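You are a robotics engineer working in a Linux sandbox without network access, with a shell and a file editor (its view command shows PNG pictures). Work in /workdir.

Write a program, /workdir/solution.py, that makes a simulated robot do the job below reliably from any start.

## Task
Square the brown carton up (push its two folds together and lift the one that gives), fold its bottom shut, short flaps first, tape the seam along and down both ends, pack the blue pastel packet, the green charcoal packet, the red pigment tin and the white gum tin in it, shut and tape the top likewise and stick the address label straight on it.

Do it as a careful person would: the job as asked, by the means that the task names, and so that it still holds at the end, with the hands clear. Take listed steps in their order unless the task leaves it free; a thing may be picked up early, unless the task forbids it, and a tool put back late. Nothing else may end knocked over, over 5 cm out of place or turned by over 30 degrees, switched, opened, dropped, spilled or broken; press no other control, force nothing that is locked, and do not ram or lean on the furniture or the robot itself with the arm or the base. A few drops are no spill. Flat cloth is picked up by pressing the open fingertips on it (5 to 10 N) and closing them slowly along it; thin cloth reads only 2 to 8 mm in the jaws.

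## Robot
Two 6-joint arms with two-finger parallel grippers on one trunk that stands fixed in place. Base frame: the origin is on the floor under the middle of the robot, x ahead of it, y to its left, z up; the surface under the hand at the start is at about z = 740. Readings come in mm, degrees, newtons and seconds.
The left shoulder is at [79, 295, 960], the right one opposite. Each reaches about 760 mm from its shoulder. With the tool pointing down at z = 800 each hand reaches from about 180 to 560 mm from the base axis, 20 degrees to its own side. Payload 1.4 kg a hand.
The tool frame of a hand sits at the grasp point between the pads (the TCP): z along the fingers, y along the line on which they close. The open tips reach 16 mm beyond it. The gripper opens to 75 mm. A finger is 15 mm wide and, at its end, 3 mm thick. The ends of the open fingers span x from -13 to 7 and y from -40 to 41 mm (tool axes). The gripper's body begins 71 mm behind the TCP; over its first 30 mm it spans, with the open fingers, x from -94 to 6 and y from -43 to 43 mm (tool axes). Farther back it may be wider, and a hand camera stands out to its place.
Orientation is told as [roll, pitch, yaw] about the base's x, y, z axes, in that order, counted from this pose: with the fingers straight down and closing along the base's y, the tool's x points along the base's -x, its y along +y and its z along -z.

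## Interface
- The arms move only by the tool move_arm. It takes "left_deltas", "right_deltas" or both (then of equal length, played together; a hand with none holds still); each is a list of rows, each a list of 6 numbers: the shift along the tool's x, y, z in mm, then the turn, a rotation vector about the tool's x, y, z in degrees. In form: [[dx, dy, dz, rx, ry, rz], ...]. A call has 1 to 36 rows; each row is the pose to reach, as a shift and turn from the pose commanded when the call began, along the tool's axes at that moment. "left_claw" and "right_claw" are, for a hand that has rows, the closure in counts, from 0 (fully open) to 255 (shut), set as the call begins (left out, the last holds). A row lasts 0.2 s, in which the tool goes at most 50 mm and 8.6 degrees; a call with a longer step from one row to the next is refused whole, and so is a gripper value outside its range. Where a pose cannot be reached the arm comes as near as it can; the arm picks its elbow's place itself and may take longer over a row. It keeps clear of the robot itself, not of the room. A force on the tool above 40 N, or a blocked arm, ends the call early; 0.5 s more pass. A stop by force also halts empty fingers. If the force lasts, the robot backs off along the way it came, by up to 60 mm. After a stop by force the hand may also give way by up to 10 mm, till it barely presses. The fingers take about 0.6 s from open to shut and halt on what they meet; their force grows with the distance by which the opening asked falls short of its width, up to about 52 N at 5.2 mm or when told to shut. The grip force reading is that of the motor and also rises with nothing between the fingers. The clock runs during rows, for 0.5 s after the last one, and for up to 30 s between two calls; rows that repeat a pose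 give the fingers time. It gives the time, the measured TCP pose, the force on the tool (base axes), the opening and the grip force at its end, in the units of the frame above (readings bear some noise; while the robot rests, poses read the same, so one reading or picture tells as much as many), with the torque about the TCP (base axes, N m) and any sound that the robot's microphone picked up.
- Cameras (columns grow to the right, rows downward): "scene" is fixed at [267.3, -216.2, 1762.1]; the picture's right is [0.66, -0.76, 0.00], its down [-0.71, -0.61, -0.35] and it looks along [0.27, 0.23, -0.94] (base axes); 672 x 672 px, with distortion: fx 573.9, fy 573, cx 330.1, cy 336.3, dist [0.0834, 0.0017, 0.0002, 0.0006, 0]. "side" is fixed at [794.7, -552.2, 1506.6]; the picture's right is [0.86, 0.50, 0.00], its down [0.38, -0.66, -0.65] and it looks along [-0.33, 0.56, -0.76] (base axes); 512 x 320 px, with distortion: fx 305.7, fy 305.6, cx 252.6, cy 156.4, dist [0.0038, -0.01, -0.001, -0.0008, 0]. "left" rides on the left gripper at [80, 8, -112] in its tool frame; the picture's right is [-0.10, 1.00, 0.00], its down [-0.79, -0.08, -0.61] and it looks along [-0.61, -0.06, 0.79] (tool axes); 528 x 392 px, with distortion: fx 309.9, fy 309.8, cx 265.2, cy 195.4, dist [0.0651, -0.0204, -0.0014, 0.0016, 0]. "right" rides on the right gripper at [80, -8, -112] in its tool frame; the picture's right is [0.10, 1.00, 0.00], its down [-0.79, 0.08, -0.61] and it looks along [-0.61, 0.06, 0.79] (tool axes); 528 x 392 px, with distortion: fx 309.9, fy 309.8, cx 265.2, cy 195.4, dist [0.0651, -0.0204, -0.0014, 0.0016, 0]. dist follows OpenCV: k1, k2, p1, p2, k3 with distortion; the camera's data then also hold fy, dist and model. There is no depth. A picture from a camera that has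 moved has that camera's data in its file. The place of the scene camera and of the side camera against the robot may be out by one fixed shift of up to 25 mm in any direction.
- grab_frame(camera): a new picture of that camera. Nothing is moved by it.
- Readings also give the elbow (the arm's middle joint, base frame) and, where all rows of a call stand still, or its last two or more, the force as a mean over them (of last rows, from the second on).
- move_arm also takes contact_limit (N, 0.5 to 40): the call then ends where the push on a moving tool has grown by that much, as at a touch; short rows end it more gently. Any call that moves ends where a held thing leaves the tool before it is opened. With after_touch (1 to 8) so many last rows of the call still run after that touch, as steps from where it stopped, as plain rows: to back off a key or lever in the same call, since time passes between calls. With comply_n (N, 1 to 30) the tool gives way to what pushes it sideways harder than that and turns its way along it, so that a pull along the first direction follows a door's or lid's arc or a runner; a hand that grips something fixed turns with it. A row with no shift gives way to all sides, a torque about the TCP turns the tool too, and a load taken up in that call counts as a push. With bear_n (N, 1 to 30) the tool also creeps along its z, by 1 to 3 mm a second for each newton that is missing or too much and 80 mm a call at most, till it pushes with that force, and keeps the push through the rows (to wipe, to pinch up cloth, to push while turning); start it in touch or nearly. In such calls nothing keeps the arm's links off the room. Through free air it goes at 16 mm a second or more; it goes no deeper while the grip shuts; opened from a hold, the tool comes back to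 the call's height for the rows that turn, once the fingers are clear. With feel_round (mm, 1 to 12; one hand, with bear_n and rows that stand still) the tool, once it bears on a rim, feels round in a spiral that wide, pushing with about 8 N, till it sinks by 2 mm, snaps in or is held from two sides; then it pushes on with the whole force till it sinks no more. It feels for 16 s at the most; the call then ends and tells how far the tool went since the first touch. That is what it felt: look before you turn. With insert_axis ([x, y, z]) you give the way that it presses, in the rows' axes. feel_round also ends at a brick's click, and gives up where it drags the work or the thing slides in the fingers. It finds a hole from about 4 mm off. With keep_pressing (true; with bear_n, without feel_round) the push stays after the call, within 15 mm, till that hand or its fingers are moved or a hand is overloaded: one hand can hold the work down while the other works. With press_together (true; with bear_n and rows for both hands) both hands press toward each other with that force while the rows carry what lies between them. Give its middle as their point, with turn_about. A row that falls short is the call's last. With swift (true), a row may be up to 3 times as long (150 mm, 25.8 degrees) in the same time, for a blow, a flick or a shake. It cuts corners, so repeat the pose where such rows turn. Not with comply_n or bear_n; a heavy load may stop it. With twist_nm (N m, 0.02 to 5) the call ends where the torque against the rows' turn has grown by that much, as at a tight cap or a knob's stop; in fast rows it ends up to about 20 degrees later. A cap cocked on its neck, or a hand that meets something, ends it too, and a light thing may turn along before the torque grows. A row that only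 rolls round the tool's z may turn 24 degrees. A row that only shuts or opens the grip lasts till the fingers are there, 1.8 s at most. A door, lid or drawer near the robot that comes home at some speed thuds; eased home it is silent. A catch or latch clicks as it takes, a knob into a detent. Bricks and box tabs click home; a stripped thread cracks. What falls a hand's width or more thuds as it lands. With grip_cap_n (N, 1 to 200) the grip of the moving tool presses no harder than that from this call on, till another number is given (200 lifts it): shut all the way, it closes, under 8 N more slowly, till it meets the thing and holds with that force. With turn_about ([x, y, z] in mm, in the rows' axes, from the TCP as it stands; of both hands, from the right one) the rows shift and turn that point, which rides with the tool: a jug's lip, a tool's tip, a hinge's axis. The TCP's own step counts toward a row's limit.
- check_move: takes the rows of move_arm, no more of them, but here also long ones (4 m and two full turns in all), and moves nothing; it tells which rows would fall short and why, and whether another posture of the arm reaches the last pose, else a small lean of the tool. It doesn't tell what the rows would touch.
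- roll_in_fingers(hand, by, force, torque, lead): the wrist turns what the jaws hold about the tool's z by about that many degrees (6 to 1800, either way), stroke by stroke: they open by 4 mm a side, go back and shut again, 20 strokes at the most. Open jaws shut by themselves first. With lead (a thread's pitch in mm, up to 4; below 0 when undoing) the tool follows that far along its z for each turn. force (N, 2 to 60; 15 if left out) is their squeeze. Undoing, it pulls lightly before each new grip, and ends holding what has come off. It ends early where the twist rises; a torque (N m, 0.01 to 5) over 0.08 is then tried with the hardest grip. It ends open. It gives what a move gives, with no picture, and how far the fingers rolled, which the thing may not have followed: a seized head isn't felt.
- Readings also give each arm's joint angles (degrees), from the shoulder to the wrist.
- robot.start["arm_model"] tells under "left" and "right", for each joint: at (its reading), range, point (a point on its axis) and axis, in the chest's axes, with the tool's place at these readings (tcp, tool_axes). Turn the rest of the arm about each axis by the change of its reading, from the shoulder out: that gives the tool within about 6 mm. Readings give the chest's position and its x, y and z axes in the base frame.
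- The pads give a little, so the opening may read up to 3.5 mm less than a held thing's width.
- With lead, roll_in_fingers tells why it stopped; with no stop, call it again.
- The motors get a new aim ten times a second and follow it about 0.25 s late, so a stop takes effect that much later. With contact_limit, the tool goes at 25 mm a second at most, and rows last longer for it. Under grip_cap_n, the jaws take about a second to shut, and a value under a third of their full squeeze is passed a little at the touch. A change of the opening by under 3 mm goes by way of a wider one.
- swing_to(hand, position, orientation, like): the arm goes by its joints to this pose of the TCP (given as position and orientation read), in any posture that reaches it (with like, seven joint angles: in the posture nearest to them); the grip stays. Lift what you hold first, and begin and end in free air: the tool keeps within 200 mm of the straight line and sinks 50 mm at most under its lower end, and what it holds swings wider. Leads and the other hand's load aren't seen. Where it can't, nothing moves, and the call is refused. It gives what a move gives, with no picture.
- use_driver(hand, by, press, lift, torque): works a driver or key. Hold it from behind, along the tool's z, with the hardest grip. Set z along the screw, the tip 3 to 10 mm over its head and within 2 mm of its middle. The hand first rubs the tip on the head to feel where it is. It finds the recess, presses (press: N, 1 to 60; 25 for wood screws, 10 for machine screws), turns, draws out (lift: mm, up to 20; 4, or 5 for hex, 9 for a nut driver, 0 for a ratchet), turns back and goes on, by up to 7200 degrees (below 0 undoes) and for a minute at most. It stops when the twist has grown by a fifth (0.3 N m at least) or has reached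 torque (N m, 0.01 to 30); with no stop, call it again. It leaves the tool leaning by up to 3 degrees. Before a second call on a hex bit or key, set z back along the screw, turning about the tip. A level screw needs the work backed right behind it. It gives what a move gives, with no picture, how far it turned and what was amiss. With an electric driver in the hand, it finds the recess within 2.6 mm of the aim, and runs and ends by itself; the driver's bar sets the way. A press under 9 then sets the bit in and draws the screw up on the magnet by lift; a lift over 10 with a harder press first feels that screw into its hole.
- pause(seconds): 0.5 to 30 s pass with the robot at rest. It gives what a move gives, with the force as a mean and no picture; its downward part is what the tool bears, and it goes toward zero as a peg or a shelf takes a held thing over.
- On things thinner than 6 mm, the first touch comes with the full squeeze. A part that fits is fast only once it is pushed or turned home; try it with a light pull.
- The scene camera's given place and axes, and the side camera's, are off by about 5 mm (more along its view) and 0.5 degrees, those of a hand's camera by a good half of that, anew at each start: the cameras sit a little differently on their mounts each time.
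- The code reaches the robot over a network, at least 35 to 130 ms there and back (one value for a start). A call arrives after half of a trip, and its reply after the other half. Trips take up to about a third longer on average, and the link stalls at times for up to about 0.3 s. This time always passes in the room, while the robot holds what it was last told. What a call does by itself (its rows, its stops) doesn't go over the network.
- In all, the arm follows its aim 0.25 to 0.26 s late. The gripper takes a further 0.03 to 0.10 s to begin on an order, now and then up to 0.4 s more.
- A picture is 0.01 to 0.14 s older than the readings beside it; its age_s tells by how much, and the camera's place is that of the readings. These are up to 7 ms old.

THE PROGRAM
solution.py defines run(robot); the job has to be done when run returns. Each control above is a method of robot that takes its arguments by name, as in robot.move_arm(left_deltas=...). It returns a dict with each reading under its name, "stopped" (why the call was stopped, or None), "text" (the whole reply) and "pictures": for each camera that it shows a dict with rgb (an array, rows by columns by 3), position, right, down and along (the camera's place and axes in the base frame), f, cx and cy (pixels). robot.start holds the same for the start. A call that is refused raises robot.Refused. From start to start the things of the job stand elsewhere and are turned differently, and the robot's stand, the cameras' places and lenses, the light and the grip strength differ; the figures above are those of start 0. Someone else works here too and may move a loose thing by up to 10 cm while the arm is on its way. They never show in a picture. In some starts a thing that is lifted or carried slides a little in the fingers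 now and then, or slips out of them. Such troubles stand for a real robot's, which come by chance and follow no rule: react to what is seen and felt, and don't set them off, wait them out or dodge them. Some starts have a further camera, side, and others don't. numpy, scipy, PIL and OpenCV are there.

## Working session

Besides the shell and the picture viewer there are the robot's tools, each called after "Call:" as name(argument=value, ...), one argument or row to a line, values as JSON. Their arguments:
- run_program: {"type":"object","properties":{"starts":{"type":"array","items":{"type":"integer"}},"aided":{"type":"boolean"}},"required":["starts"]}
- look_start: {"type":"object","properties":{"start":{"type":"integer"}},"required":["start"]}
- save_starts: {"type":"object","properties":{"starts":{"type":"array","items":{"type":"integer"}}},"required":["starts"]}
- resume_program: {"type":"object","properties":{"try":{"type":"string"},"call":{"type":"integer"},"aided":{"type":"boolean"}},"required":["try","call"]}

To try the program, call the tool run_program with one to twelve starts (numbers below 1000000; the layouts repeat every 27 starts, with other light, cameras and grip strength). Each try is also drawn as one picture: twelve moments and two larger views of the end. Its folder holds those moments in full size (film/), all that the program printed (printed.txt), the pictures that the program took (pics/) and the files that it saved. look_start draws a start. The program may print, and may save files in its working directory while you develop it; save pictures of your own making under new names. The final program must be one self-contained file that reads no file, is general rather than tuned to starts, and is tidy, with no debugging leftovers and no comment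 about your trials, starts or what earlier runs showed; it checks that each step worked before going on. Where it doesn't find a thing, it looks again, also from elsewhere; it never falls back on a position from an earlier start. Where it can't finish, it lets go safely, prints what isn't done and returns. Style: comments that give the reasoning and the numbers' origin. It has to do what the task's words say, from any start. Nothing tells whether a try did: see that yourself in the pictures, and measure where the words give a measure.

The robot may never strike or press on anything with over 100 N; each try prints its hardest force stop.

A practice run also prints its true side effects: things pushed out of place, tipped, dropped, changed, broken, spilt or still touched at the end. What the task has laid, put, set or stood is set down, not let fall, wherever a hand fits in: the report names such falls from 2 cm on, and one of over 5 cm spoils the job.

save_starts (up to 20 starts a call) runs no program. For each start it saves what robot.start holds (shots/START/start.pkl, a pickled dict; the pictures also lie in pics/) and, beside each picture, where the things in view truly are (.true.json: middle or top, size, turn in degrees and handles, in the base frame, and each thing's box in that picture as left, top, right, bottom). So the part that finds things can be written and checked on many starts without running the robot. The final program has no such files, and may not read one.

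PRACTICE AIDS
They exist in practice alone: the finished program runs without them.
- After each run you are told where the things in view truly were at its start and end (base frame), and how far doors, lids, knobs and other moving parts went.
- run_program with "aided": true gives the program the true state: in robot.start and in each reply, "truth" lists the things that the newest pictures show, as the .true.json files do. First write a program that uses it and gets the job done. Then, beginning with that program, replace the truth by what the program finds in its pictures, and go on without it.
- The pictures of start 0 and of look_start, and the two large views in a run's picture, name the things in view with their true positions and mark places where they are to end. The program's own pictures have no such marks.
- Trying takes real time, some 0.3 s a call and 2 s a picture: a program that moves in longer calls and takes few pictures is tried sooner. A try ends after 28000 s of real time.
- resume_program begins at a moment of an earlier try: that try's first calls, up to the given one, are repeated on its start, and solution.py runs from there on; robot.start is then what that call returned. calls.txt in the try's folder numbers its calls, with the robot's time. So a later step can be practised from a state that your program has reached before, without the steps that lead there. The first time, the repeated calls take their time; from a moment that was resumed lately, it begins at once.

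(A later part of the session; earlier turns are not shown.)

Call:
run_program(
  starts=[5,16,17,18,19,20,21,22,23,24,25,26],
  aided=true,
)

```text
start 5: the program ran to its end; ended at 852 s after 478 calls; force stops 0; side effects: parcel gun is still touched; picture: runs/064_start5/film.png
truly, at the start (base frame, mm): brown carton middle [515.0, -101.0, 742.0], turned -89.0 degrees; blue pastel packet middle [484.0, 115.0, 752.0], turned 65.0 degrees; brown carton inside top [470.0, -102.0, 828.0], turned -89.0 degrees; green charcoal packet middle [400.0, 133.0, 751.0], turned 95.0 degrees; red pigment tin middle [655.0, 101.0, 761.0], turned -96.0 degrees; white gum tin middle [640.0, 170.0, 758.0], turned -20.0 degrees; address label middle [763.0, 154.0, 815.0], turned -55.0 degrees; brown carton left bottom flap middle [425.0, -67.0, 749.0], turned to 0.0 degrees (shut 90.0, open 0.0); brown carton front bottom flap middle [421.0, -102.0, 742.0], turned to 0.0 degrees (shut 90.0, open 0.0); brown carton back bottom flap middle [423.0, -272.0, 752.0], turned to 0.0 degrees (shut 90.0, open 0.0); brown carton left wall middle [515.0, -66.0, 749.0], turned to 2.0 degrees (shut 90.0, open 0.0); brown carton right bottom flap middle [427.0, -307.0, 745.0], turned to -0.0 degrees (shut 90.0, open 0.0); brown carton back wall middle [517.0, -271.0, 752.0], turned to 178.0 degrees (shut 90.0, open 0.0); brown carton right wall middle [517.0, -306.0, 745.0], turned to 2.0 degrees (shut 90.0, open 0.0); brown carton left top flap middle [604.0, -65.0, 749.0], turned to 0.0 degrees (shut 90.0, open 0.0); brown carton front top flap middle [609.0, -100.0, 742.0], turned to 0.0 degrees (shut 90.0, open 0.0)
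truly, at the end (base frame, mm): brown carton middle [420.0, -17.0, 876.0], turned -63.0 degrees; blue pastel packet middle [479.0, 368.0, 752.0], turned 75.0 degrees; brown carton inside top [498.0, 22.0, 921.0], turned -63.0 degrees; green charcoal packet middle [447.0, 475.0, 751.0], turned -180.0 degrees; red pigment tin middle [402.0, 294.0, 761.0], turned -141.0 degrees; white gum tin middle [405.0, 408.0, 758.0], turned -48.0 degrees; address label middle [763.0, 154.0, 815.0], turned -55.0 degrees; red tape gun middle [514.0, -16.0, 1082.0], turned -129.0 degrees; brown carton front bottom flap middle [459.0, 2.0, 927.0], turned to 90.4 degrees (shut 90.0, open 0.0); brown carton back bottom flap middle [540.0, 35.0, 927.0], turned to 90.5 degrees (shut 90.0, open 0.0); brown carton right bottom flap middle [536.0, -52.0, 915.0], turned to 100.4 degrees (shut 90.0, open 0.0); brown carton left wall middle [445.0, 128.0, 876.0], turned to 87.7 degrees (shut 90.0, open 0.0); brown carton left bottom flap middle [462.0, 89.0, 915.0], turned to 100.6 degrees (shut 90.0, open 0.0); brown carton back wall middle [578.0, 54.0, 876.0], turned to 92.3 degrees (shut 90.0, open 0.0); brown carton right wall middle [554.0, -90.0, 876.0], turned to 87.7 degrees (shut 90.0, open 0.0); brown carton left top flap middle [445.0, 127.0, 786.0], turned to 1.2 degrees (shut 90.0, open 0.0)
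truly, parts that move: brown carton left bottom flap turns from 90 (shut) to 0 (open) degrees: 0 at the start, 0 to 166.9 on the way, 100.6 at the end; brown carton front bottom flap turns from 90 (shut) to 0 (open) degrees: 0 at the start, -1.7 to 90.5 on the way, 90.4 at the end; brown carton back bottom flap turns from 90 (shut) to 0 (open) degrees: 0 at the start, -22.6 to 90.5 on the way, 90.5 at the end; brown carton left wall turns from 90 (shut) to 0 (open) degrees: 2 at the start, 2 to 135 on the way, 87.7 at the end; brown carton right bottom flap turns from 90 (shut) to 0 (open) degrees: -0 at the start, -0 to 166.4 on the way, 100.4 at the end; brown carton back wall turns from 90 (shut) to 0 (open) degrees: 178 at the start, 45 to 178 on the way, 92.3 at the end; brown carton right wall turns from 90 (shut) to 0 (open) degrees: 2 at the start, 2 to 135 on the way, 87.7 at the end; brown carton left top flap turns from 90 (shut) to 0 (open) degrees: 0 at the start, 0 to 2.1 on the way, 1.2 at the end
the white tin was no longer in its place; trying again
the roller is not on the seam; trying again
no posture was found to hold the carton beside the gun; trying again
no posture was found to hold the carton beside the gun; trying again
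FAILED at 851.7 <run_path>.GiveUp: no posture was found to hold the carton beside the gun

start 16: the program ran to its end; ended at 1218 s after 708 calls; force stops 0; side effects: none; picture: runs/064_start16/film.png
truly, at the start (base frame, mm): brown carton middle [455.0, -15.0, 742.0], turned -90.0 degrees; blue pastel packet middle [415.0, 195.0, 752.0], turned -87.0 degrees; brown carton inside top [410.0, -15.0, 828.0], turned -90.0 degrees; green charcoal packet middle [352.0, 282.0, 751.0], turned -3.0 degrees; red pigment tin middle [295.0, 161.0, 761.0], turned 75.0 degrees; white gum tin middle [539.0, 209.0, 758.0], turned 145.0 degrees; address label middle [620.0, 205.0, 815.0], turned -90.0 degrees; brown carton back bottom flap middle [361.0, -185.0, 752.0], turned to 0.0 degrees (shut 90.0, open 0.0); brown carton front bottom flap middle [361.0, -15.0, 742.0], turned to 0.0 degrees (shut 90.0, open 0.0); brown carton left bottom flap middle [365.0, 20.0, 749.0], turned to 0.0 degrees (shut 90.0, open 0.0); brown carton back wall middle [455.0, -185.0, 752.0], turned to 178.0 degrees (shut 90.0, open 0.0); brown carton left wall middle [455.0, 20.0, 749.0], turned to 2.0 degrees (shut 90.0, open 0.0); brown carton back top flap middle [549.0, -185.0, 752.0], turned to 0.0 degrees (shut 90.0, open 0.0); brown carton front top flap middle [549.0, -15.0, 742.0], turned to 0.0 degrees (shut 90.0, open 0.0); brown carton left top flap middle [545.0, 20.0, 749.0], turned to 0.0 degrees (shut 90.0, open 0.0); label feeder middle [646.0, 205.0, 777.0], turned -90.0 degrees
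truly, at the end (base frame, mm): brown carton middle [531.0, 1.0, 792.0], turned -43.0 degrees; blue pastel packet middle [498.0, -49.0, 759.0], turned -39.0 degrees; brown carton inside top [472.0, -63.0, 748.0], turned -43.0 degrees; green charcoal packet middle [462.0, -97.0, 758.0], turned -44.0 degrees; red pigment tin middle [491.0, -38.0, 792.0], turned 33.0 degrees; white gum tin middle [451.0, -86.0, 787.0], turned 104.0 degrees; address label middle [620.0, 205.0, 815.0], turned -90.0 degrees; label feeder middle [646.0, 205.0, 777.0], turned -90.0 degrees; brown carton front top flap middle [502.0, -31.0, 843.0], turned to 90.4 degrees (shut 90.0, open 0.0); brown carton left top flap middle [417.0, -11.0, 834.0], turned to 96.7 degrees (shut 90.0, open 0.0); brown carton left wall middle [385.0, 17.0, 792.0], turned to 87.7 degrees (shut 90.0, open 0.0); brown carton front bottom flap middle [502.0, -31.0, 742.0], turned to 90.0 degrees (shut 90.0, open 0.0); brown carton left bottom flap middle [418.0, -11.0, 745.0], turned to 89.7 degrees (shut 90.0, open 0.0); brown carton back top flap middle [447.0, -99.0, 843.0], turned to 90.3 degrees (shut 90.0, open 0.0); brown carton back bottom flap middle [447.0, -100.0, 742.0], turned to 90.0 degrees (shut 90.0, open 0.0); red tape gun middle [477.0, -437.0, 769.0], turned 9.0 degrees
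truly, parts that move: brown carton back bottom flap turns from 90 (shut) to 0 (open) degrees: 0 at the start, -30.3 to 90.5 on the way, 90 at the end; brown carton front bottom flap turns from 90 (shut) to 0 (open) degrees: 0 at the start, 0 to 90.4 on the way, 90 at the end; brown carton left bottom flap turns from 90 (shut) to 0 (open) degrees: 0 at the start, 0 to 162.3 on the way, 89.7 at the end; brown carton back wall turns from 90 (shut) to 0 (open) degrees: 178 at the start, 45 to 178 on the way, 92.3 at the end; brown carton left wall turns from 90 (shut) to 0 (open) degrees: 2 at the start, 2 to 135 on the way, 87.7 at the end; brown carton back top flap turns from 90 (shut) to 0 (open) degrees: 0 at the start, 0 to 90.5 on the way, 90.3 at the end; brown carton front top flap turns from 90 (shut) to 0 (open) degrees: 0 at the start, -1.5 to 90.4 on the way, 90.4 at the end; brown carton left top flap turns from 90 (shut) to 0 (open) degrees: 0 at the start, 0 to 160.1 on the way, 96.7 at the end
the tape does not show all along the seam and down both ends; trying again
FAILED at 1218.2 AttributeError: Can't get local object 'rigid.<locals>.<lambda>'

start 17: the program ran to its end; ended at 1272 s after 707 calls; force stops 0; side effects: none; picture: runs/064_start17/film.png
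truly, at the start (base frame, mm): brown carton middle [455.0, -165.0, 742.0], turned -90.0 degrees; blue pastel packet middle [432.0, 157.0, 752.0], turned 62.0 degrees; brown carton inside top [410.0, -165.0, 828.0], turned -90.0 degrees; green charcoal packet middle [313.0, 100.0, 751.0], turned 71.0 degrees; red pigment tin middle [536.0, 170.0, 761.0], turned -88.0 degrees; white gum tin middle [633.0, -43.0, 758.0], turned 91.0 degrees; address label middle [620.0, 55.0, 815.0], turned -90.0 degrees; brown carton left bottom flap middle [365.0, -130.0, 749.0], turned to 0.0 degrees (shut 90.0, open 0.0); brown carton front bottom flap middle [361.0, -165.0, 742.0], turned to 0.0 degrees (shut 90.0, open 0.0); brown carton left wall middle [455.0, -130.0, 749.0], turned to 2.0 degrees (shut 90.0, open 0.0); brown carton back bottom flap middle [361.0, -335.0, 752.0], turned to 0.0 degrees (shut 90.0, open 0.0); brown carton right bottom flap middle [365.0, -370.0, 745.0], turned to -0.0 degrees (shut 90.0, open 0.0); brown carton back wall middle [455.0, -335.0, 752.0], turned to 178.0 degrees (shut 90.0, open 0.0); brown carton left top flap middle [545.0, -130.0, 749.0], turned to 0.0 degrees (shut 90.0, open 0.0); brown carton front top flap middle [549.0, -165.0, 742.0], turned to 0.0 degrees (shut 90.0, open 0.0); brown carton right wall middle [455.0, -370.0, 745.0], turned to 2.0 degrees (shut 90.0, open 0.0)
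truly, at the end (base frame, mm): brown carton inside top [406.0, -203.0, 748.0], turned -48.0 degrees; green charcoal packet middle [402.0, -237.0, 757.0], turned -47.0 degrees; red pigment tin middle [434.0, -183.0, 790.0], turned -136.0 degrees; white gum tin middle [388.0, -233.0, 786.0], turned 42.0 degrees; address label middle [620.0, 55.0, 815.0], turned -90.0 degrees; label feeder middle [646.0, 55.0, 777.0], turned -90.0 degrees; brown carton front top flap middle [438.0, -174.0, 843.0], turned to 90.3 degrees (shut 90.0, open 0.0); brown carton left top flap middle [355.0, -145.0, 829.0], turned to 103.4 degrees (shut 90.0, open 0.0); brown carton left wall middle [326.0, -115.0, 792.0], turned to 88.2 degrees (shut 90.0, open 0.0); brown carton front bottom flap middle [438.0, -174.0, 742.0], turned to 90.0 degrees (shut 90.0, open 0.0); brown carton right top flap middle [460.0, -264.0, 839.0], turned to 90.1 degrees (shut 90.0, open 0.0); brown carton back top flap middle [378.0, -236.0, 843.0], turned to 90.2 degrees (shut 90.0, open 0.0); brown carton left bottom flap middle [356.0, -146.0, 747.0], turned to 91.8 degrees (shut 90.0, open 0.0); brown carton right wall middle [490.0, -295.0, 792.0], turned to 88.2 degrees (shut 90.0, open 0.0); red tape gun middle [469.0, -589.0, 769.0], turned 9.0 degrees; brown carton back bottom flap middle [378.0, -236.0, 742.0], turned to 90.0 degrees (shut 90.0, open 0.0)
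truly, parts that move: brown carton left bottom flap turns from 90 (shut) to 0 (open) degrees: 0 at the start, 0 to 167.5 on the way, 91.8 at the end; brown carton front bottom flap turns from 90 (shut) to 0 (open) degrees: 0 at the start, -8 to 90.5 on the way, 90 at the end; brown carton left wall turns from 90 (shut) to 0 (open) degrees: 2 at the start, 2 to 135 on the way, 88.2 at the end; brown carton back bottom flap turns from 90 (shut) to 0 (open) degrees: 0 at the start, -28.8 to 90.4 on the way, 90 at the end; brown carton right bottom flap turns from 90 (shut) to 0 (open) degrees: -0 at the start, -0 to 158.5 on the way, 89.7 at the end; brown carton back wall turns from 90 (shut) to 0 (open) degrees: 178 at the start, 45 to 178 on the way, 91.8 at the end; brown carton left top flap turns from 90 (shut) to 0 (open) degrees: 0 at the start, 0 to 171.3 on the way, 103.4 at the end; brown carton front top flap turns from 90 (shut) to 0 (open) degrees: 0 at the start, -0.6 to 90.3 on the way, 90.3 at the end
the carton was not seen as expected; trying again
FAILED at 1271.9 AttributeError: Can't get local object 'rigid.<locals>.<lambda>'

start 18: the program ran to its end; ended at 1039 s after 492 calls; force stops 0; side effects: none; picture: runs/064_start18/film.png
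truly, at the start (base frame, mm): brown carton middle [506.0, -244.0, 742.0], turned -97.0 degrees; blue pastel packet middle [561.0, -28.0, 752.0], turned -117.0 degrees; brown carton inside top [462.0, -239.0, 828.0], turned -97.0 degrees; green charcoal packet middle [421.0, -18.0, 751.0], turned -85.0 degrees; red pigment tin middle [580.0, 130.0, 761.0], turned 151.0 degrees; white gum tin middle [501.0, 95.0, 758.0], turned 158.0 degrees; address label middle [716.0, -58.0, 815.0], turned -77.0 degrees; brown carton left bottom flap middle [421.0, -198.0, 749.0], turned to 0.0 degrees (shut 90.0, open 0.0); brown carton front bottom flap middle [413.0, -233.0, 742.0], turned to 0.0 degrees (shut 90.0, open 0.0); brown carton left wall middle [510.0, -209.0, 749.0], turned to 2.0 degrees (shut 90.0, open 0.0); brown carton back bottom flap middle [393.0, -402.0, 752.0], turned to 0.0 degrees (shut 90.0, open 0.0); brown carton right bottom flap middle [393.0, -437.0, 745.0], turned to -0.0 degrees (shut 90.0, open 0.0); brown carton back wall middle [487.0, -412.0, 752.0], turned to 178.0 degrees (shut 90.0, open 0.0); brown carton left top flap middle [600.0, -219.0, 749.0], turned to 0.0 degrees (shut 90.0, open 0.0); brown carton front top flap middle [599.0, -255.0, 742.0], turned to 0.0 degrees (shut 90.0, open 0.0); brown carton right wall middle [483.0, -448.0, 745.0], turned to 2.0 degrees (shut 90.0, open 0.0)
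truly, at the end (base frame, mm): brown carton middle [309.0, 13.0, 876.0], turned -90.0 degrees; blue pastel packet middle [388.0, 255.0, 752.0], turned 0.0 degrees; brown carton inside top [395.0, 12.0, 921.0], turned -90.0 degrees; green charcoal packet middle [485.0, 343.0, 751.0], turned 1.0 degrees; red pigment tin middle [361.0, 349.0, 761.0], turned -119.0 degrees; white gum tin middle [493.0, 264.0, 758.0], turned 158.0 degrees; address label middle [716.0, -58.0, 815.0], turned -77.0 degrees; brown carton right bottom flap middle [396.0, -70.0, 919.0], turned to 96.2 degrees (shut 90.0, open 0.0); brown carton right wall middle [394.0, -113.0, 876.0], turned to 87.8 degrees (shut 90.0, open 0.0); brown carton front bottom flap middle [352.0, 13.0, 927.0], turned to 90.3 degrees (shut 90.0, open 0.0); brown carton back bottom flap middle [439.0, 5.0, 927.0], turned to 90.2 degrees (shut 90.0, open 0.0); brown carton back wall middle [482.0, 5.0, 876.0], turned to 92.2 degrees (shut 90.0, open 0.0); brown carton right top flap middle [394.0, -112.0, 787.0], turned to 1.4 degrees (shut 90.0, open 0.0); brown carton left bottom flap middle [394.0, 88.0, 920.0], turned to 94.6 degrees (shut 90.0, open 0.0); brown carton front top flap middle [309.0, 13.0, 783.0], turned to 1.2 degrees (shut 90.0, open 0.0); brown carton back top flap middle [482.0, 5.0, 783.0], turned to 0.4 degrees (shut 90.0, open 0.0)
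truly, parts that move: brown carton left bottom flap turns from 90 (shut) to 0 (open) degrees: 0 at the start, 0 to 163.6 on the way, 94.6 at the end; brown carton front bottom flap turns from 90 (shut) to 0 (open) degrees: 0 at the start, -3.6 to 90.5 on the way, 90.3 at the end; brown carton left wall turns from 90 (shut) to 0 (open) degrees: 2 at the start, 2 to 135 on the way, 87.8 at the end; brown carton back bottom flap turns from 90 (shut) to 0 (open) degrees: 0 at the start, -22.2 to 90.5 on the way, 90.2 at the end; brown carton right bottom flap turns from 90 (shut) to 0 (open) degrees: -0 at the start, -0 to 167.2 on the way, 96.2 at the end; brown carton back wall turns from 90 (shut) to 0 (open) degrees: 178 at the start, 45 to 178 on the way, 92.2 at the end; brown carton left top flap turns from 90 (shut) to 0 (open) degrees: 0 at the start, 0 to 7 on the way, 1.4 at the end; brown carton front top flap turns from 90 (shut) to 0 (open) degrees: 0 at the start, 0 to 2.2 on the way, 1.2 at the end
the carton was not seen as expected; trying again
the carton was not seen as expected; trying again
the carton was not found; trying again
FAILED at 1039.3 <run_path>.GiveUp: the carton was not found

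start 19: the program ran to its end; ended at 881 s after 413 calls; force stops 0; side effects: parcel left top is still touched; picture: runs/064_start19/film.png
truly, at the start (base frame, mm): brown carton middle [505.0, -165.0, 742.0], turned -90.0 degrees; blue pastel packet middle [465.0, 45.0, 752.0], turned -87.0 degrees; brown carton inside top [460.0, -165.0, 828.0], turned -90.0 degrees; green charcoal packet middle [385.0, 50.0, 751.0], turned -94.0 degrees; red pigment tin middle [431.0, 172.0, 761.0], turned 148.0 degrees; white gum tin middle [341.0, -52.0, 758.0], turned 88.0 degrees; address label middle [670.0, 55.0, 815.0], turned -90.0 degrees; brown carton front bottom flap middle [411.0, -165.0, 742.0], turned to 0.0 degrees (shut 90.0, open 0.0); brown carton left bottom flap middle [415.0, -130.0, 749.0], turned to 0.0 degrees (shut 90.0, open 0.0); brown carton back bottom flap middle [411.0, -335.0, 752.0], turned to 0.0 degrees (shut 90.0, open 0.0); brown carton left wall middle [505.0, -130.0, 749.0], turned to 2.0 degrees (shut 90.0, open 0.0); brown carton right bottom flap middle [415.0, -370.0, 745.0], turned to -0.0 degrees (shut 90.0, open 0.0); brown carton back wall middle [505.0, -335.0, 752.0], turned to 178.0 degrees (shut 90.0, open 0.0); brown carton right wall middle [505.0, -370.0, 745.0], turned to 2.0 degrees (shut 90.0, open 0.0); brown carton left top flap middle [595.0, -130.0, 749.0], turned to 0.0 degrees (shut 90.0, open 0.0); brown carton front top flap middle [599.0, -165.0, 742.0], turned to 0.0 degrees (shut 90.0, open 0.0)
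truly, at the end (base frame, mm): brown carton middle [295.0, 13.0, 917.0], turned -83.0 degrees; blue pastel packet middle [401.0, 293.0, 752.0], turned -74.0 degrees; brown carton inside top [359.0, 18.0, 843.0], turned -83.0 degrees; green charcoal packet middle [483.0, 353.0, 751.0], turned -60.0 degrees; red pigment tin middle [431.0, 172.0, 761.0], turned 148.0 degrees; white gum tin middle [389.0, 400.0, 758.0], turned 90.0 degrees; address label middle [670.0, 55.0, 815.0], turned -90.0 degrees; brown carton right bottom flap middle [367.0, -64.0, 843.0], turned to 96.0 degrees (shut 90.0, open 0.0); brown carton right wall middle [330.0, -111.0, 836.0], turned to 87.8 degrees (shut 90.0, open 0.0); brown carton front bottom flap middle [355.0, 19.0, 887.0], turned to 89.6 degrees (shut 90.0, open 0.0); brown carton back bottom flap middle [377.0, 13.0, 803.0], turned to 88.7 degrees (shut 90.0, open 0.0); brown carton right top flap middle [244.0, -122.0, 815.0], turned to 0.0 degrees (shut 90.0, open 0.0); brown carton left bottom flap middle [348.0, 93.0, 842.0], turned to 95.9 degrees (shut 90.0, open 0.0); brown carton back wall middle [337.0, 7.0, 749.0], turned to 92.2 degrees (shut 90.0, open 0.0); brown carton front top flap middle [205.0, 2.0, 894.0], turned to 1.0 degrees (shut 90.0, open 0.0); label feeder middle [696.0, 55.0, 777.0], turned -90.0 degrees
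truly, parts that move: brown carton front bottom flap turns from 90 (shut) to 0 (open) degrees: 0 at the start, -3.6 to 90.5 on the way, 89.6 at the end; brown carton left bottom flap turns from 90 (shut) to 0 (open) degrees: 0 at the start, 0 to 163.1 on the way, 95.9 at the end; brown carton back bottom flap turns from 90 (shut) to 0 (open) degrees: 0 at the start, -30.1 to 90.5 on the way, 88.7 at the end; brown carton left wall turns from 90 (shut) to 0 (open) degrees: 2 at the start, 2 to 135 on the way, 87.8 at the end; brown carton right bottom flap turns from 90 (shut) to 0 (open) degrees: -0 at the start, -0 to 163.5 on the way, 96 at the end; brown carton back wall turns from 90 (shut) to 0 (open) degrees: 178 at the start, 45 to 178 on the way, 92.2 at the end; brown carton right wall turns from 90 (shut) to 0 (open) degrees: 2 at the start, 2 to 135 on the way, 87.8 at the end; brown carton left top flap turns from 90 (shut) to 0 (open) degrees: 0 at the start, 0 to 0.9 on the way, 0.6 at the end
the green packet was no longer in its place; trying again
the green packet was no longer in its place; trying again
the carton was not seen as expected; trying again
the carton was not found; trying again
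the carton was not found; trying again
FAILED at 880.4 <run_path>.GiveUp: the carton was not found

start 20: the program ran to its end; ended at 609 s after 325 calls; force stops 0; side effects: none; picture: runs/064_start20/film.png
truly, at the start (base frame, mm): brown carton middle [484.0, -85.0, 742.0], turned -100.0 degrees; blue pastel packet middle [449.0, 238.0, 752.0], turned 94.0 degrees; brown carton inside top [440.0, -77.0, 828.0], turned -100.0 degrees; green charcoal packet middle [341.0, 206.0, 751.0], turned -136.0 degrees; red pigment tin middle [605.0, 291.0, 761.0], turned -144.0 degrees; white gum tin middle [546.0, 99.0, 758.0], turned -123.0 degrees; address label middle [680.0, 96.0, 815.0], turned -76.0 degrees; brown carton front bottom flap middle [392.0, -68.0, 742.0], turned to 0.0 degrees (shut 90.0, open 0.0); brown carton left bottom flap middle [402.0, -35.0, 749.0], turned to 0.0 degrees (shut 90.0, open 0.0); brown carton back bottom flap middle [362.0, -236.0, 752.0], turned to 0.0 degrees (shut 90.0, open 0.0); brown carton left wall middle [490.0, -50.0, 749.0], turned to 2.0 degrees (shut 90.0, open 0.0); brown carton right bottom flap middle [359.0, -271.0, 745.0], turned to -0.0 degrees (shut 90.0, open 0.0); brown carton back wall middle [454.0, -252.0, 752.0], turned to 178.0 degrees (shut 90.0, open 0.0); brown carton right wall middle [448.0, -287.0, 745.0], turned to 2.0 degrees (shut 90.0, open 0.0); brown carton left top flap middle [579.0, -66.0, 749.0], turned to 0.0 degrees (shut 90.0, open 0.0); brown carton front top flap middle [576.0, -102.0, 742.0], turned to 0.0 degrees (shut 90.0, open 0.0)
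truly, at the end (base frame, mm): brown carton middle [336.0, 11.0, 915.0], turned -94.0 degrees; blue pastel packet middle [449.0, 238.0, 752.0], turned 94.0 degrees; brown carton inside top [380.0, 8.0, 829.0], turned -94.0 degrees; green charcoal packet middle [341.0, 206.0, 751.0], turned -136.0 degrees; red pigment tin middle [313.0, 490.0, 761.0], turned -54.0 degrees; white gum tin middle [444.0, 488.0, 758.0], turned -64.0 degrees; address label middle [680.0, 96.0, 815.0], turned -76.0 degrees; brown carton right top flap middle [237.0, -108.0, 829.0], turned to -0.0 degrees (shut 90.0, open 0.0); brown carton right wall middle [327.0, -114.0, 828.0], turned to 87.7 degrees (shut 90.0, open 0.0); brown carton front top flap middle [242.0, 17.0, 915.0], turned to 0.8 degrees (shut 90.0, open 0.0); brown carton right bottom flap middle [371.0, -74.0, 827.0], turned to 96.9 degrees (shut 90.0, open 0.0); brown carton front bottom flap middle [386.0, 7.0, 872.0], turned to 90.4 degrees (shut 90.0, open 0.0); brown carton back bottom flap middle [385.0, 1.0, 785.0], turned to 90.4 degrees (shut 90.0, open 0.0); brown carton back top flap middle [241.0, 10.0, 743.0], turned to 1.3 degrees (shut 90.0, open 0.0); brown carton back wall middle [335.0, 4.0, 742.0], turned to 92.3 degrees (shut 90.0, open 0.0); brown carton left bottom flap middle [383.0, 83.0, 830.0], turned to 95.4 degrees (shut 90.0, open 0.0)
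truly, parts that move: brown carton front bottom flap turns from 90 (shut) to 0 (open) degrees: 0 at the start, -2.3 to 90.4 on the way, 90.4 at the end; brown carton left bottom flap turns from 90 (shut) to 0 (open) degrees: 0 at the start, 0 to 161.5 on the way, 95.4 at the end; brown carton back bottom flap turns from 90 (shut) to 0 (open) degrees: 0 at the start, -22.8 to 90.5 on the way, 90.4 at the end; brown carton left wall turns from 90 (shut) to 0 (open) degrees: 2 at the start, 2 to 135 on the way, 87.7 at the end; brown carton right bottom flap turns from 90 (shut) to 0 (open) degrees: -0 at the start, -0 to 164.9 on the way, 96.9 at the end; brown carton back wall turns from 90 (shut) to 0 (open) degrees: 178 at the start, 45 to 178 on the way, 92.3 at the end; brown carton right wall turns from 90 (shut) to 0 (open) degrees: 2 at the start, 2 to 135 on the way, 87.7 at the end; brown carton left top flap turns from 90 (shut) to 0 (open) degrees: 0 at the start, 0 to 0.9 on the way, 0.8 at the end
the carton was not seen as expected; trying again
no posture was found to press on the carton's right end; trying again
no posture was found to press on the carton's right end; trying again
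FAILED at 609.2 <run_path>.GiveUp: no posture was found to press on the carton's right end

start 21: the program ran to its end; ended at 288 s after 170 calls; force stops 0; side effects: none; picture: runs/064_start21/film.png
truly, at the start (base frame, mm): brown carton middle [345.0, -164.0, 742.0], turned -57.0 degrees; blue pastel packet middle [386.0, 53.0, 752.0], turned 157.0 degrees; brown carton inside top [307.0, -188.0, 828.0], turned -57.0 degrees; green charcoal packet middle [268.0, 91.0, 751.0], turned -112.0 degrees; red pigment tin middle [432.0, 147.0, 761.0], turned -24.0 degrees; white gum tin middle [487.0, 32.0, 758.0], turned 69.0 degrees; address label middle [580.0, 72.0, 815.0], turned -77.0 degrees; brown carton front bottom flap middle [266.0, -215.0, 742.0], turned to 0.0 degrees (shut 90.0, open 0.0); brown carton left bottom flap middle [250.0, -183.0, 749.0], turned to 0.0 degrees (shut 90.0, open 0.0); brown carton left wall middle [325.0, -134.0, 749.0], turned to 2.0 degrees (shut 90.0, open 0.0); brown carton back bottom flap middle [359.0, -357.0, 752.0], turned to 0.0 degrees (shut 90.0, open 0.0); brown carton back wall middle [438.0, -306.0, 752.0], turned to 178.0 degrees (shut 90.0, open 0.0); brown carton right bottom flap middle [382.0, -384.0, 745.0], turned to -0.0 degrees (shut 90.0, open 0.0); brown carton front top flap middle [423.0, -112.0, 742.0], turned to 0.0 degrees (shut 90.0, open 0.0); brown carton left top flap middle [401.0, -85.0, 749.0], turned to 0.0 degrees (shut 90.0, open 0.0); brown carton back top flap middle [516.0, -254.0, 752.0], turned to 0.0 degrees (shut 90.0, open 0.0)
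truly, at the end (base frame, mm): brown carton middle [453.0, -235.0, 742.0], turned -78.0 degrees; blue pastel packet middle [365.0, 305.0, 752.0], turned -179.0 degrees; brown carton inside top [410.0, -244.0, 828.0], turned -78.0 degrees; green charcoal packet middle [455.0, 368.0, 751.0], turned -58.0 degrees; red pigment tin middle [349.0, 399.0, 761.0], turned -24.0 degrees; white gum tin middle [479.0, 248.0, 758.0], turned 115.0 degrees; address label middle [580.0, 72.0, 815.0], turned -77.0 degrees; brown carton back bottom flap middle [362.0, -257.0, 915.0], turned to 0.0 degrees (shut 90.0, open 0.0); brown carton back wall middle [454.0, -237.0, 915.0], turned to 90.9 degrees (shut 90.0, open 0.0); brown carton right bottom flap middle [391.0, -374.0, 828.0], turned to -0.0 degrees (shut 90.0, open 0.0); brown carton back top flap middle [546.0, -218.0, 915.0], turned to 0.0 degrees (shut 90.0, open 0.0); brown carton left bottom flap middle [341.0, -135.0, 829.0], turned to 0.0 degrees (shut 90.0, open 0.0); brown carton right wall middle [479.0, -356.0, 829.0], turned to 89.1 degrees (shut 90.0, open 0.0); brown carton left wall middle [429.0, -117.0, 829.0], turned to 89.1 degrees (shut 90.0, open 0.0); brown carton front bottom flap middle [362.0, -254.0, 742.0], turned to 0.0 degrees (shut 90.0, open 0.0); brown carton right top flap middle [567.0, -337.0, 828.0], turned to 0.0 degrees (shut 90.0, open 0.0)
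truly, parts that move: brown carton front bottom flap turns from 90 (shut) to 0 (open) degrees: 0 at the start, 0 to 0 on the way, 0 at the end; brown carton left bottom flap turns from 90 (shut) to 0 (open) degrees: 0 at the start, 0 to 0 on the way, 0 at the end; brown carton left wall turns from 90 (shut) to 0 (open) degrees: 2 at the start, 2 to 135 on the way, 89.1 at the end; brown carton back bottom flap turns from 90 (shut) to 0 (open) degrees: 0 at the start, 0 to 0 on the way, 0 at the end; brown carton back wall turns from 90 (shut) to 0 (open) degrees: 178 at the start, 45 to 178 on the way, 90.9 at the end; brown carton right bottom flap turns from 90 (shut) to 0 (open) degrees: -0 at the start, -0 to -0 on the way, -0 at the end; brown carton front top flap turns from 90 (shut) to 0 (open) degrees: 0 at the start, 0 to 0.1 on the way, 0.1 at the end; brown carton left top flap turns from 90 (shut) to 0 (open) degrees: 0 at the start, 0 to 0.9 on the way, 0.9 at the end
the green packet was no longer in its place; trying again
the white tin was no longer in its place; trying again
no posture was found to lift the carton by its flap; trying again
no posture was found to lift the carton by its flap; trying again
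no posture was found to lift the carton by its flap; trying again
FAILED at 287.6 <run_path>.GiveUp: no posture was found to lift the carton by its flap

start 22: the program ran to its end; ended at 1463 s after 837 calls; force stops 0; side effects: none; picture: runs/064_start22/film.png
truly, at the start (base frame, mm): brown carton middle [454.0, -134.0, 742.0], turned -66.0 degrees; blue pastel packet middle [396.0, 67.0, 752.0], turned -85.0 degrees; brown carton inside top [414.0, -152.0, 828.0], turned -66.0 degrees; green charcoal packet middle [322.0, 219.0, 751.0], turned 46.0 degrees; red pigment tin middle [651.0, -51.0, 761.0], turned -31.0 degrees; white gum tin middle [473.0, 105.0, 758.0], turned -148.0 degrees; address label middle [592.0, 184.0, 815.0], turned -77.0 degrees; brown carton front bottom flap middle [369.0, -173.0, 742.0], turned to 0.0 degrees (shut 90.0, open 0.0); brown carton left bottom flap middle [358.0, -139.0, 749.0], turned to 0.0 degrees (shut 90.0, open 0.0); brown carton back bottom flap middle [439.0, -327.0, 752.0], turned to 0.0 degrees (shut 90.0, open 0.0); brown carton left wall middle [440.0, -102.0, 749.0], turned to 2.0 degrees (shut 90.0, open 0.0); brown carton back wall middle [524.0, -289.0, 752.0], turned to 178.0 degrees (shut 90.0, open 0.0); brown carton right bottom flap middle [457.0, -358.0, 745.0], turned to -0.0 degrees (shut 90.0, open 0.0); brown carton left top flap middle [522.0, -65.0, 749.0], turned to 0.0 degrees (shut 90.0, open 0.0); brown carton front top flap middle [540.0, -95.0, 742.0], turned to 0.0 degrees (shut 90.0, open 0.0); brown carton back top flap middle [610.0, -250.0, 752.0], turned to 0.0 degrees (shut 90.0, open 0.0)
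truly, at the end (base frame, mm): brown carton middle [536.0, -57.0, 792.0], turned -42.0 degrees; blue pastel packet middle [510.0, -108.0, 759.0], turned 141.0 degrees; brown carton inside top [478.0, -121.0, 748.0], turned -42.0 degrees; red pigment tin middle [503.0, -98.0, 792.0], turned -71.0 degrees; white gum tin middle [458.0, -150.0, 787.0], turned 171.0 degrees; address label middle [592.0, 184.0, 815.0], turned -77.0 degrees; label feeder middle [618.0, 189.0, 777.0], turned -77.0 degrees; brown carton front top flap middle [507.0, -89.0, 843.0], turned to 90.5 degrees (shut 90.0, open 0.0); brown carton left top flap middle [422.0, -70.0, 831.0], turned to 100.3 degrees (shut 90.0, open 0.0); brown carton left wall middle [389.0, -43.0, 792.0], turned to 87.8 degrees (shut 90.0, open 0.0); brown carton front bottom flap middle [507.0, -89.0, 742.0], turned to 90.0 degrees (shut 90.0, open 0.0); brown carton left bottom flap middle [423.0, -70.0, 745.0], turned to 89.7 degrees (shut 90.0, open 0.0); brown carton right top flap middle [539.0, -177.0, 832.0], turned to 100.0 degrees (shut 90.0, open 0.0); brown carton back top flap middle [454.0, -158.0, 843.0], turned to 90.3 degrees (shut 90.0, open 0.0); red tape gun middle [475.0, -538.0, 769.0], turned 10.0 degrees; carton leaflet middle [816.0, -152.0, 873.0], turned -86.0 degrees
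truly, parts that move: brown carton front bottom flap turns from 90 (shut) to 0 (open) degrees: 0 at the start, -3.8 to 90.5 on the way, 90 at the end; brown carton left bottom flap turns from 90 (shut) to 0 (open) degrees: 0 at the start, 0 to 166.6 on the way, 89.7 at the end; brown carton back bottom flap turns from 90 (shut) to 0 (open) degrees: 0 at the start, -28.6 to 90.5 on the way, 90 at the end; brown carton left wall turns from 90 (shut) to 0 (open) degrees: 2 at the start, 2 to 135 on the way, 87.8 at the end; brown carton back wall turns from 90 (shut) to 0 (open) degrees: 178 at the start, 45 to 178 on the way, 92.2 at the end; brown carton right bottom flap turns from 90 (shut) to 0 (open) degrees: -0 at the start, -0 to 163.4 on the way, 89.7 at the end; brown carton left top flap turns from 90 (shut) to 0 (open) degrees: 0 at the start, 0 to 166.4 on the way, 100.3 at the end; brown carton front top flap turns from 90 (shut) to 0 (open) degrees: 0 at the start, -0.7 to 90.5 on the way, 90.5 at the end
the blue packet was no longer in its place; trying again
the blue packet was no longer in its place; trying again
the red tin was not found; trying again
the red tin was no longer in its place; trying again
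the red tin was not found; trying again
the tape does not show all along the seam and down both ends; trying again
FAILED at 1462.8 AttributeError: Can't get local object 'rigid.<locals>.<lambda>'

start 23: the program ran to its end; ended at 891 s after 439 calls; force stops 0; side effects: none; picture: runs/064_start23/film.png
truly, at the start (base frame, mm): brown carton middle [380.0, -234.0, 742.0], turned -79.0 degrees; blue pastel packet middle [342.0, -8.0, 752.0], turned -62.0 degrees; brown carton inside top [336.0, -243.0, 828.0], turned -79.0 degrees; green charcoal packet middle [532.0, 47.0, 751.0], turned -82.0 degrees; red pigment tin middle [380.0, 151.0, 761.0], turned 69.0 degrees; white gum tin middle [431.0, 3.0, 758.0], turned 91.0 degrees; address label middle [659.0, 20.0, 815.0], turned -82.0 degrees; brown carton left bottom flap middle [285.0, -217.0, 749.0], turned to 0.0 degrees (shut 90.0, open 0.0); brown carton front bottom flap middle [288.0, -252.0, 742.0], turned to 0.0 degrees (shut 90.0, open 0.0); brown carton left wall middle [373.0, -200.0, 749.0], turned to 2.0 degrees (shut 90.0, open 0.0); brown carton left top flap middle [462.0, -183.0, 749.0], turned to 0.0 degrees (shut 90.0, open 0.0); brown carton back bottom flap middle [319.0, -419.0, 752.0], turned to 0.0 degrees (shut 90.0, open 0.0); brown carton front top flap middle [472.0, -217.0, 742.0], turned to 0.0 degrees (shut 90.0, open 0.0); brown carton back wall middle [411.0, -401.0, 752.0], turned to 178.0 degrees (shut 90.0, open 0.0); brown carton right bottom flap middle [330.0, -452.0, 745.0], turned to -0.0 degrees (shut 90.0, open 0.0); brown carton right wall middle [418.0, -436.0, 745.0], turned to 2.0 degrees (shut 90.0, open 0.0)
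truly, at the end (base frame, mm): brown carton middle [286.0, 7.0, 876.0], turned -88.0 degrees; blue pastel packet middle [348.0, 342.0, 752.0], turned 0.0 degrees; brown carton inside top [373.0, 10.0, 921.0], turned -88.0 degrees; green charcoal packet middle [328.0, 257.0, 751.0], turned 2.0 degrees; red pigment tin middle [456.0, 352.0, 761.0], turned 67.0 degrees; white gum tin middle [457.0, 263.0, 758.0], turned 92.0 degrees; address label middle [659.0, 20.0, 815.0], turned -82.0 degrees; brown carton front bottom flap middle [329.0, 9.0, 927.0], turned to 90.4 degrees (shut 90.0, open 0.0); brown carton right bottom flap middle [377.0, -71.0, 921.0], turned to 93.2 degrees (shut 90.0, open 0.0); brown carton right wall middle [377.0, -115.0, 876.0], turned to 87.8 degrees (shut 90.0, open 0.0); brown carton back bottom flap middle [417.0, 6.0, 927.0], turned to 90.3 degrees (shut 90.0, open 0.0); brown carton left bottom flap middle [368.0, 86.0, 919.0], turned to 95.4 degrees (shut 90.0, open 0.0); brown carton back wall middle [460.0, 7.0, 876.0], turned to 92.2 degrees (shut 90.0, open 0.0); brown carton left wall middle [369.0, 129.0, 876.0], turned to 87.8 degrees (shut 90.0, open 0.0); brown carton front top flap middle [287.0, 7.0, 783.0], turned to 0.7 degrees (shut 90.0, open 0.0); brown carton right top flap middle [377.0, -114.0, 787.0], turned to 1.3 degrees (shut 90.0, open 0.0)
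truly, parts that move: brown carton left bottom flap turns from 90 (shut) to 0 (open) degrees: 0 at the start, 0 to 165.6 on the way, 95.4 at the end; brown carton front bottom flap turns from 90 (shut) to 0 (open) degrees: 0 at the start, 0 to 90.5 on the way, 90.4 at the end; brown carton left wall turns from 90 (shut) to 0 (open) degrees: 2 at the start, 2 to 135 on the way, 87.8 at the end; brown carton left top flap turns from 90 (shut) to 0 (open) degrees: 0 at the start, 0 to 6.8 on the way, 1.3 at the end; brown carton back bottom flap turns from 90 (shut) to 0 (open) degrees: 0 at the start, -22.6 to 90.5 on the way, 90.3 at the end; brown carton front top flap turns from 90 (shut) to 0 (open) degrees: 0 at the start, 0 to 2.7 on the way, 0.7 at the end; brown carton back wall turns from 90 (shut) to 0 (open) degrees: 178 at the start, 45 to 178 on the way, 92.2 at the end; brown carton right bottom flap turns from 90 (shut) to 0 (open) degrees: -0 at the start, -0 to 162.9 on the way, 93.2 at the end
the carton was not seen as expected; trying again
the carton was not seen as expected; trying again
the carton was not found; trying again
FAILED at 890.5 <run_path>.GiveUp: the carton was not found

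start 24: the program ran to its end; ended at 981 s after 495 calls; force stops 0; side effects: parcel left top is still touched; parcel right top is still touched; picture: runs/064_start24/film.png
truly, at the start (base frame, mm): brown carton middle [422.0, -66.0, 742.0], turned -76.0 degrees; blue pastel packet middle [485.0, 226.0, 752.0], turned 111.0 degrees; brown carton inside top [379.0, -77.0, 828.0], turned -76.0 degrees; green charcoal packet middle [371.0, 140.0, 751.0], turned -116.0 degrees; red pigment tin middle [594.0, 139.0, 761.0], turned -25.0 degrees; white gum tin middle [688.0, 16.0, 758.0], turned 163.0 degrees; address label middle [609.0, 274.0, 815.0], turned -74.0 degrees; brown carton left bottom flap middle [326.0, -54.0, 749.0], turned to 0.0 degrees (shut 90.0, open 0.0); brown carton front bottom flap middle [331.0, -89.0, 742.0], turned to 0.0 degrees (shut 90.0, open 0.0); brown carton left wall middle [414.0, -32.0, 749.0], turned to 2.0 degrees (shut 90.0, open 0.0); brown carton back bottom flap middle [372.0, -254.0, 752.0], turned to 0.0 degrees (shut 90.0, open 0.0); brown carton left top flap middle [501.0, -11.0, 749.0], turned to 0.0 degrees (shut 90.0, open 0.0); brown carton back wall middle [463.0, -231.0, 752.0], turned to 178.0 degrees (shut 90.0, open 0.0); brown carton front top flap middle [513.0, -44.0, 742.0], turned to 0.0 degrees (shut 90.0, open 0.0); brown carton right bottom flap middle [384.0, -287.0, 745.0], turned to -0.0 degrees (shut 90.0, open 0.0); brown carton right wall middle [471.0, -265.0, 745.0], turned to 2.0 degrees (shut 90.0, open 0.0)
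truly, at the end (base frame, mm): brown carton middle [282.0, 7.0, 914.0], turned -90.0 degrees; blue pastel packet middle [485.0, 226.0, 752.0], turned 111.0 degrees; brown carton inside top [346.0, 7.0, 840.0], turned -90.0 degrees; green charcoal packet middle [459.0, 460.0, 751.0], turned -47.0 degrees; red pigment tin middle [380.0, 428.0, 761.0], turned 81.0 degrees; white gum tin middle [436.0, 371.0, 758.0], turned -92.0 degrees; address label middle [609.0, 274.0, 815.0], turned -74.0 degrees; brown carton right bottom flap middle [344.0, -76.0, 838.0], turned to 96.7 degrees (shut 90.0, open 0.0); brown carton front bottom flap middle [342.0, 7.0, 884.0], turned to 89.6 degrees (shut 90.0, open 0.0); brown carton right wall middle [303.0, -118.0, 829.0], turned to 87.7 degrees (shut 90.0, open 0.0); brown carton back bottom flap middle [364.0, 0.0, 799.0], turned to 88.8 degrees (shut 90.0, open 0.0); brown carton left bottom flap middle [343.0, 82.0, 841.0], turned to 96.4 degrees (shut 90.0, open 0.0); brown carton right top flap middle [216.0, -118.0, 808.0], turned to 0.0 degrees (shut 90.0, open 0.0); brown carton front top flap middle [191.0, 7.0, 891.0], turned to 0.7 degrees (shut 90.0, open 0.0); brown carton back wall middle [324.0, 0.0, 745.0], turned to 92.3 degrees (shut 90.0, open 0.0); brown carton left wall middle [303.0, 125.0, 829.0], turned to 87.7 degrees (shut 90.0, open 0.0)
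truly, parts that move: brown carton left bottom flap turns from 90 (shut) to 0 (open) degrees: 0 at the start, 0 to 163.8 on the way, 96.4 at the end; brown carton front bottom flap turns from 90 (shut) to 0 (open) degrees: 0 at the start, 0 to 90.5 on the way, 89.6 at the end; brown carton left wall turns from 90 (shut) to 0 (open) degrees: 2 at the start, 2 to 135 on the way, 87.7 at the end; brown carton back bottom flap turns from 90 (shut) to 0 (open) degrees: 0 at the start, -23.7 to 90.5 on the way, 88.8 at the end; brown carton left top flap turns from 90 (shut) to 0 (open) degrees: 0 at the start, 0 to 0.9 on the way, 0.7 at the end; brown carton back wall turns from 90 (shut) to 0 (open) degrees: 178 at the start, 45 to 178 on the way, 92.3 at the end; brown carton front top flap turns from 90 (shut) to 0 (open) degrees: 0 at the start, 0 to 2.4 on the way, 0.7 at the end; brown carton right bottom flap turns from 90 (shut) to 0 (open) degrees: -0 at the start, -0 to 163.5 on the way, 96.7 at the end
the white tin was no longer in its place; trying again
the tape does not show all along the seam and down both ends; trying again
the carton was not seen as expected; trying again
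the carton was not found; trying again
the carton was not found; trying again
FAILED at 980.6 <run_path>.GiveUp: the carton was not found

start 25: the program ran to its end; ended at 1100 s after 642 calls; force stops 0; side effects: none; picture: runs/064_start25/film.png
truly, at the start (base frame, mm): brown carton middle [407.0, -102.0, 742.0], turned -97.0 degrees; blue pastel packet middle [400.0, 126.0, 752.0], turned -97.0 degrees; brown carton inside top [363.0, -97.0, 828.0], turned -97.0 degrees; green charcoal packet middle [312.0, 226.0, 751.0], turned -106.0 degrees; red pigment tin middle [516.0, 79.0, 761.0], turned 12.0 degrees; white gum tin middle [564.0, 304.0, 758.0], turned -19.0 degrees; address label middle [597.0, 106.0, 815.0], turned -90.0 degrees; brown carton front bottom flap middle [314.0, -91.0, 742.0], turned to 0.0 degrees (shut 90.0, open 0.0); brown carton left bottom flap middle [322.0, -57.0, 749.0], turned to 0.0 degrees (shut 90.0, open 0.0); brown carton back bottom flap middle [295.0, -260.0, 752.0], turned to 0.0 degrees (shut 90.0, open 0.0); brown carton left wall middle [411.0, -67.0, 749.0], turned to 2.0 degrees (shut 90.0, open 0.0); brown carton back wall middle [388.0, -271.0, 752.0], turned to 178.0 degrees (shut 90.0, open 0.0); brown carton right bottom flap middle [295.0, -295.0, 745.0], turned to -0.0 degrees (shut 90.0, open 0.0); brown carton right wall middle [384.0, -306.0, 745.0], turned to 2.0 degrees (shut 90.0, open 0.0); brown carton front top flap middle [501.0, -113.0, 742.0], turned to 0.0 degrees (shut 90.0, open 0.0); brown carton left top flap middle [501.0, -77.0, 749.0], turned to 0.0 degrees (shut 90.0, open 0.0)
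truly, at the end (base frame, mm): brown carton middle [575.0, -102.0, 792.0], turned -52.0 degrees; blue pastel packet middle [540.0, -145.0, 759.0], turned -50.0 degrees; brown carton inside top [507.0, -156.0, 748.0], turned -52.0 degrees; green charcoal packet middle [491.0, -186.0, 758.0], turned 128.0 degrees; red pigment tin middle [534.0, -139.0, 792.0], turned -40.0 degrees; white gum tin middle [481.0, -178.0, 787.0], turned -73.0 degrees; address label middle [597.0, 106.0, 815.0], turned -90.0 degrees; label feeder middle [623.0, 105.0, 777.0], turned -90.0 degrees; brown carton left top flap middle [461.0, -95.0, 832.0], turned to 98.9 degrees (shut 90.0, open 0.0); brown carton left wall middle [433.0, -63.0, 792.0], turned to 87.7 degrees (shut 90.0, open 0.0); brown carton front top flap middle [541.0, -129.0, 843.0], turned to 90.3 degrees (shut 90.0, open 0.0); brown carton left bottom flap middle [462.0, -95.0, 745.0], turned to 89.7 degrees (shut 90.0, open 0.0); brown carton back top flap middle [477.0, -188.0, 843.0], turned to 90.3 degrees (shut 90.0, open 0.0); brown carton front bottom flap middle [541.0, -129.0, 742.0], turned to 90.0 degrees (shut 90.0, open 0.0); brown carton right top flap middle [557.0, -221.0, 833.0], turned to 97.6 degrees (shut 90.0, open 0.0); brown carton back wall middle [443.0, -214.0, 792.0], turned to 92.3 degrees (shut 90.0, open 0.0)
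truly, parts that move: brown carton front bottom flap turns from 90 (shut) to 0 (open) degrees: 0 at the start, 0 to 90.5 on the way, 90 at the end; brown carton left bottom flap turns from 90 (shut) to 0 (open) degrees: 0 at the start, 0 to 165.2 on the way, 89.7 at the end; brown carton back bottom flap turns from 90 (shut) to 0 (open) degrees: 0 at the start, -30.5 to 90.5 on the way, 90 at the end; brown carton left wall turns from 90 (shut) to 0 (open) degrees: 2 at the start, 2 to 135 on the way, 87.7 at the end; brown carton back wall turns from 90 (shut) to 0 (open) degrees: 178 at the start, 45 to 178 on the way, 92.3 at the end; brown carton right bottom flap turns from 90 (shut) to 0 (open) degrees: -0 at the start, -0 to 160.7 on the way, 89.7 at the end; brown carton right wall turns from 90 (shut) to 0 (open) degrees: 2 at the start, 2 to 135 on the way, 87.7 at the end; brown carton front top flap turns from 90 (shut) to 0 (open) degrees: 0 at the start, -1.5 to 90.5 on the way, 90.3 at the end
the red tin was no longer in its place; trying again
FAILED at 1099.9 AttributeError: Can't get local object 'rigid.<locals>.<lambda>'

start 26: the program ran to its end; ended at 1059 s after 626 calls; force stops 0; side effects: none; picture: runs/064_start26/film.png
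truly, at the start (base frame, mm): brown carton middle [404.0, -208.0, 742.0], turned -67.0 degrees; blue pastel packet middle [415.0, -5.0, 752.0], turned -87.0 degrees; brown carton inside top [363.0, -226.0, 828.0], turned -67.0 degrees; green charcoal packet middle [314.0, 44.0, 751.0], turned -86.0 degrees; red pigment tin middle [604.0, 138.0, 761.0], turned -66.0 degrees; white gum tin middle [502.0, 18.0, 758.0], turned 99.0 degrees; address label middle [630.0, -23.0, 815.0], turned -108.0 degrees; brown carton left bottom flap middle [307.0, -211.0, 749.0], turned to 0.0 degrees (shut 90.0, open 0.0); brown carton front bottom flap middle [318.0, -245.0, 742.0], turned to 0.0 degrees (shut 90.0, open 0.0); brown carton left wall middle [390.0, -176.0, 749.0], turned to 2.0 degrees (shut 90.0, open 0.0); brown carton back bottom flap middle [385.0, -401.0, 752.0], turned to 0.0 degrees (shut 90.0, open 0.0); brown carton left top flap middle [473.0, -140.0, 749.0], turned to 0.0 degrees (shut 90.0, open 0.0); brown carton front top flap middle [490.0, -171.0, 742.0], turned to 0.0 degrees (shut 90.0, open 0.0); brown carton back wall middle [471.0, -364.0, 752.0], turned to 178.0 degrees (shut 90.0, open 0.0); brown carton right bottom flap middle [402.0, -432.0, 745.0], turned to -0.0 degrees (shut 90.0, open 0.0); brown carton back top flap middle [557.0, -327.0, 752.0], turned to 0.0 degrees (shut 90.0, open 0.0)
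truly, at the end (base frame, mm): brown carton middle [508.0, -195.0, 792.0], turned -61.0 degrees; blue pastel packet middle [469.0, -234.0, 758.0], turned -59.0 degrees; brown carton inside top [432.0, -237.0, 748.0], turned -61.0 degrees; green charcoal packet middle [415.0, -265.0, 758.0], turned -62.0 degrees; red pigment tin middle [463.0, -228.0, 791.0], turned -128.0 degrees; white gum tin middle [406.0, -259.0, 787.0], turned 38.0 degrees; address label middle [630.0, -23.0, 815.0], turned -108.0 degrees; label feeder middle [655.0, -31.0, 777.0], turned -108.0 degrees; brown carton left top flap middle [396.0, -169.0, 830.0], turned to 101.8 degrees (shut 90.0, open 0.0); brown carton left wall middle [375.0, -133.0, 792.0], turned to 87.7 degrees (shut 90.0, open 0.0); brown carton front top flap middle [470.0, -216.0, 843.0], turned to 90.5 degrees (shut 90.0, open 0.0); brown carton left bottom flap middle [397.0, -170.0, 745.0], turned to 89.7 degrees (shut 90.0, open 0.0); brown carton front bottom flap middle [470.0, -216.0, 742.0], turned to 90.0 degrees (shut 90.0, open 0.0); brown carton back top flap middle [397.0, -264.0, 843.0], turned to 90.3 degrees (shut 90.0, open 0.0); brown carton right top flap middle [470.0, -310.0, 833.0], turned to 98.0 degrees (shut 90.0, open 0.0); brown carton back bottom flap middle [397.0, -264.0, 742.0], turned to 90.0 degrees (shut 90.0, open 0.0)
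truly, parts that move: brown carton left bottom flap turns from 90 (shut) to 0 (open) degrees: 0 at the start, 0 to 166 on the way, 89.7 at the end; brown carton front bottom flap turns from 90 (shut) to 0 (open) degrees: 0 at the start, -1.9 to 90.5 on the way, 90 at the end; brown carton left wall turns from 90 (shut) to 0 (open) degrees: 2 at the start, 2 to 135 on the way, 87.7 at the end; brown carton back bottom flap turns from 90 (shut) to 0 (open) degrees: 0 at the start, -29.4 to 90.5 on the way, 90 at the end; brown carton left top flap turns from 90 (shut) to 0 (open) degrees: 0 at the start, 0 to 169 on the way, 101.8 at the end; brown carton front top flap turns from 90 (shut) to 0 (open) degrees: 0 at the start, -1.3 to 90.5 on the way, 90.5 at the end; brown carton back wall turns from 90 (shut) to 0 (open) degrees: 178 at the start, 45 to 178 on the way, 92.3 at the end; brown carton right bottom flap turns from 90 (shut) to 0 (open) degrees: -0 at the start, -0 to 162.9 on the way, 89.7 at the end
FAILED at 1058.4 AttributeError: Can't get local object 'rigid.<locals>.<lambda>'
```

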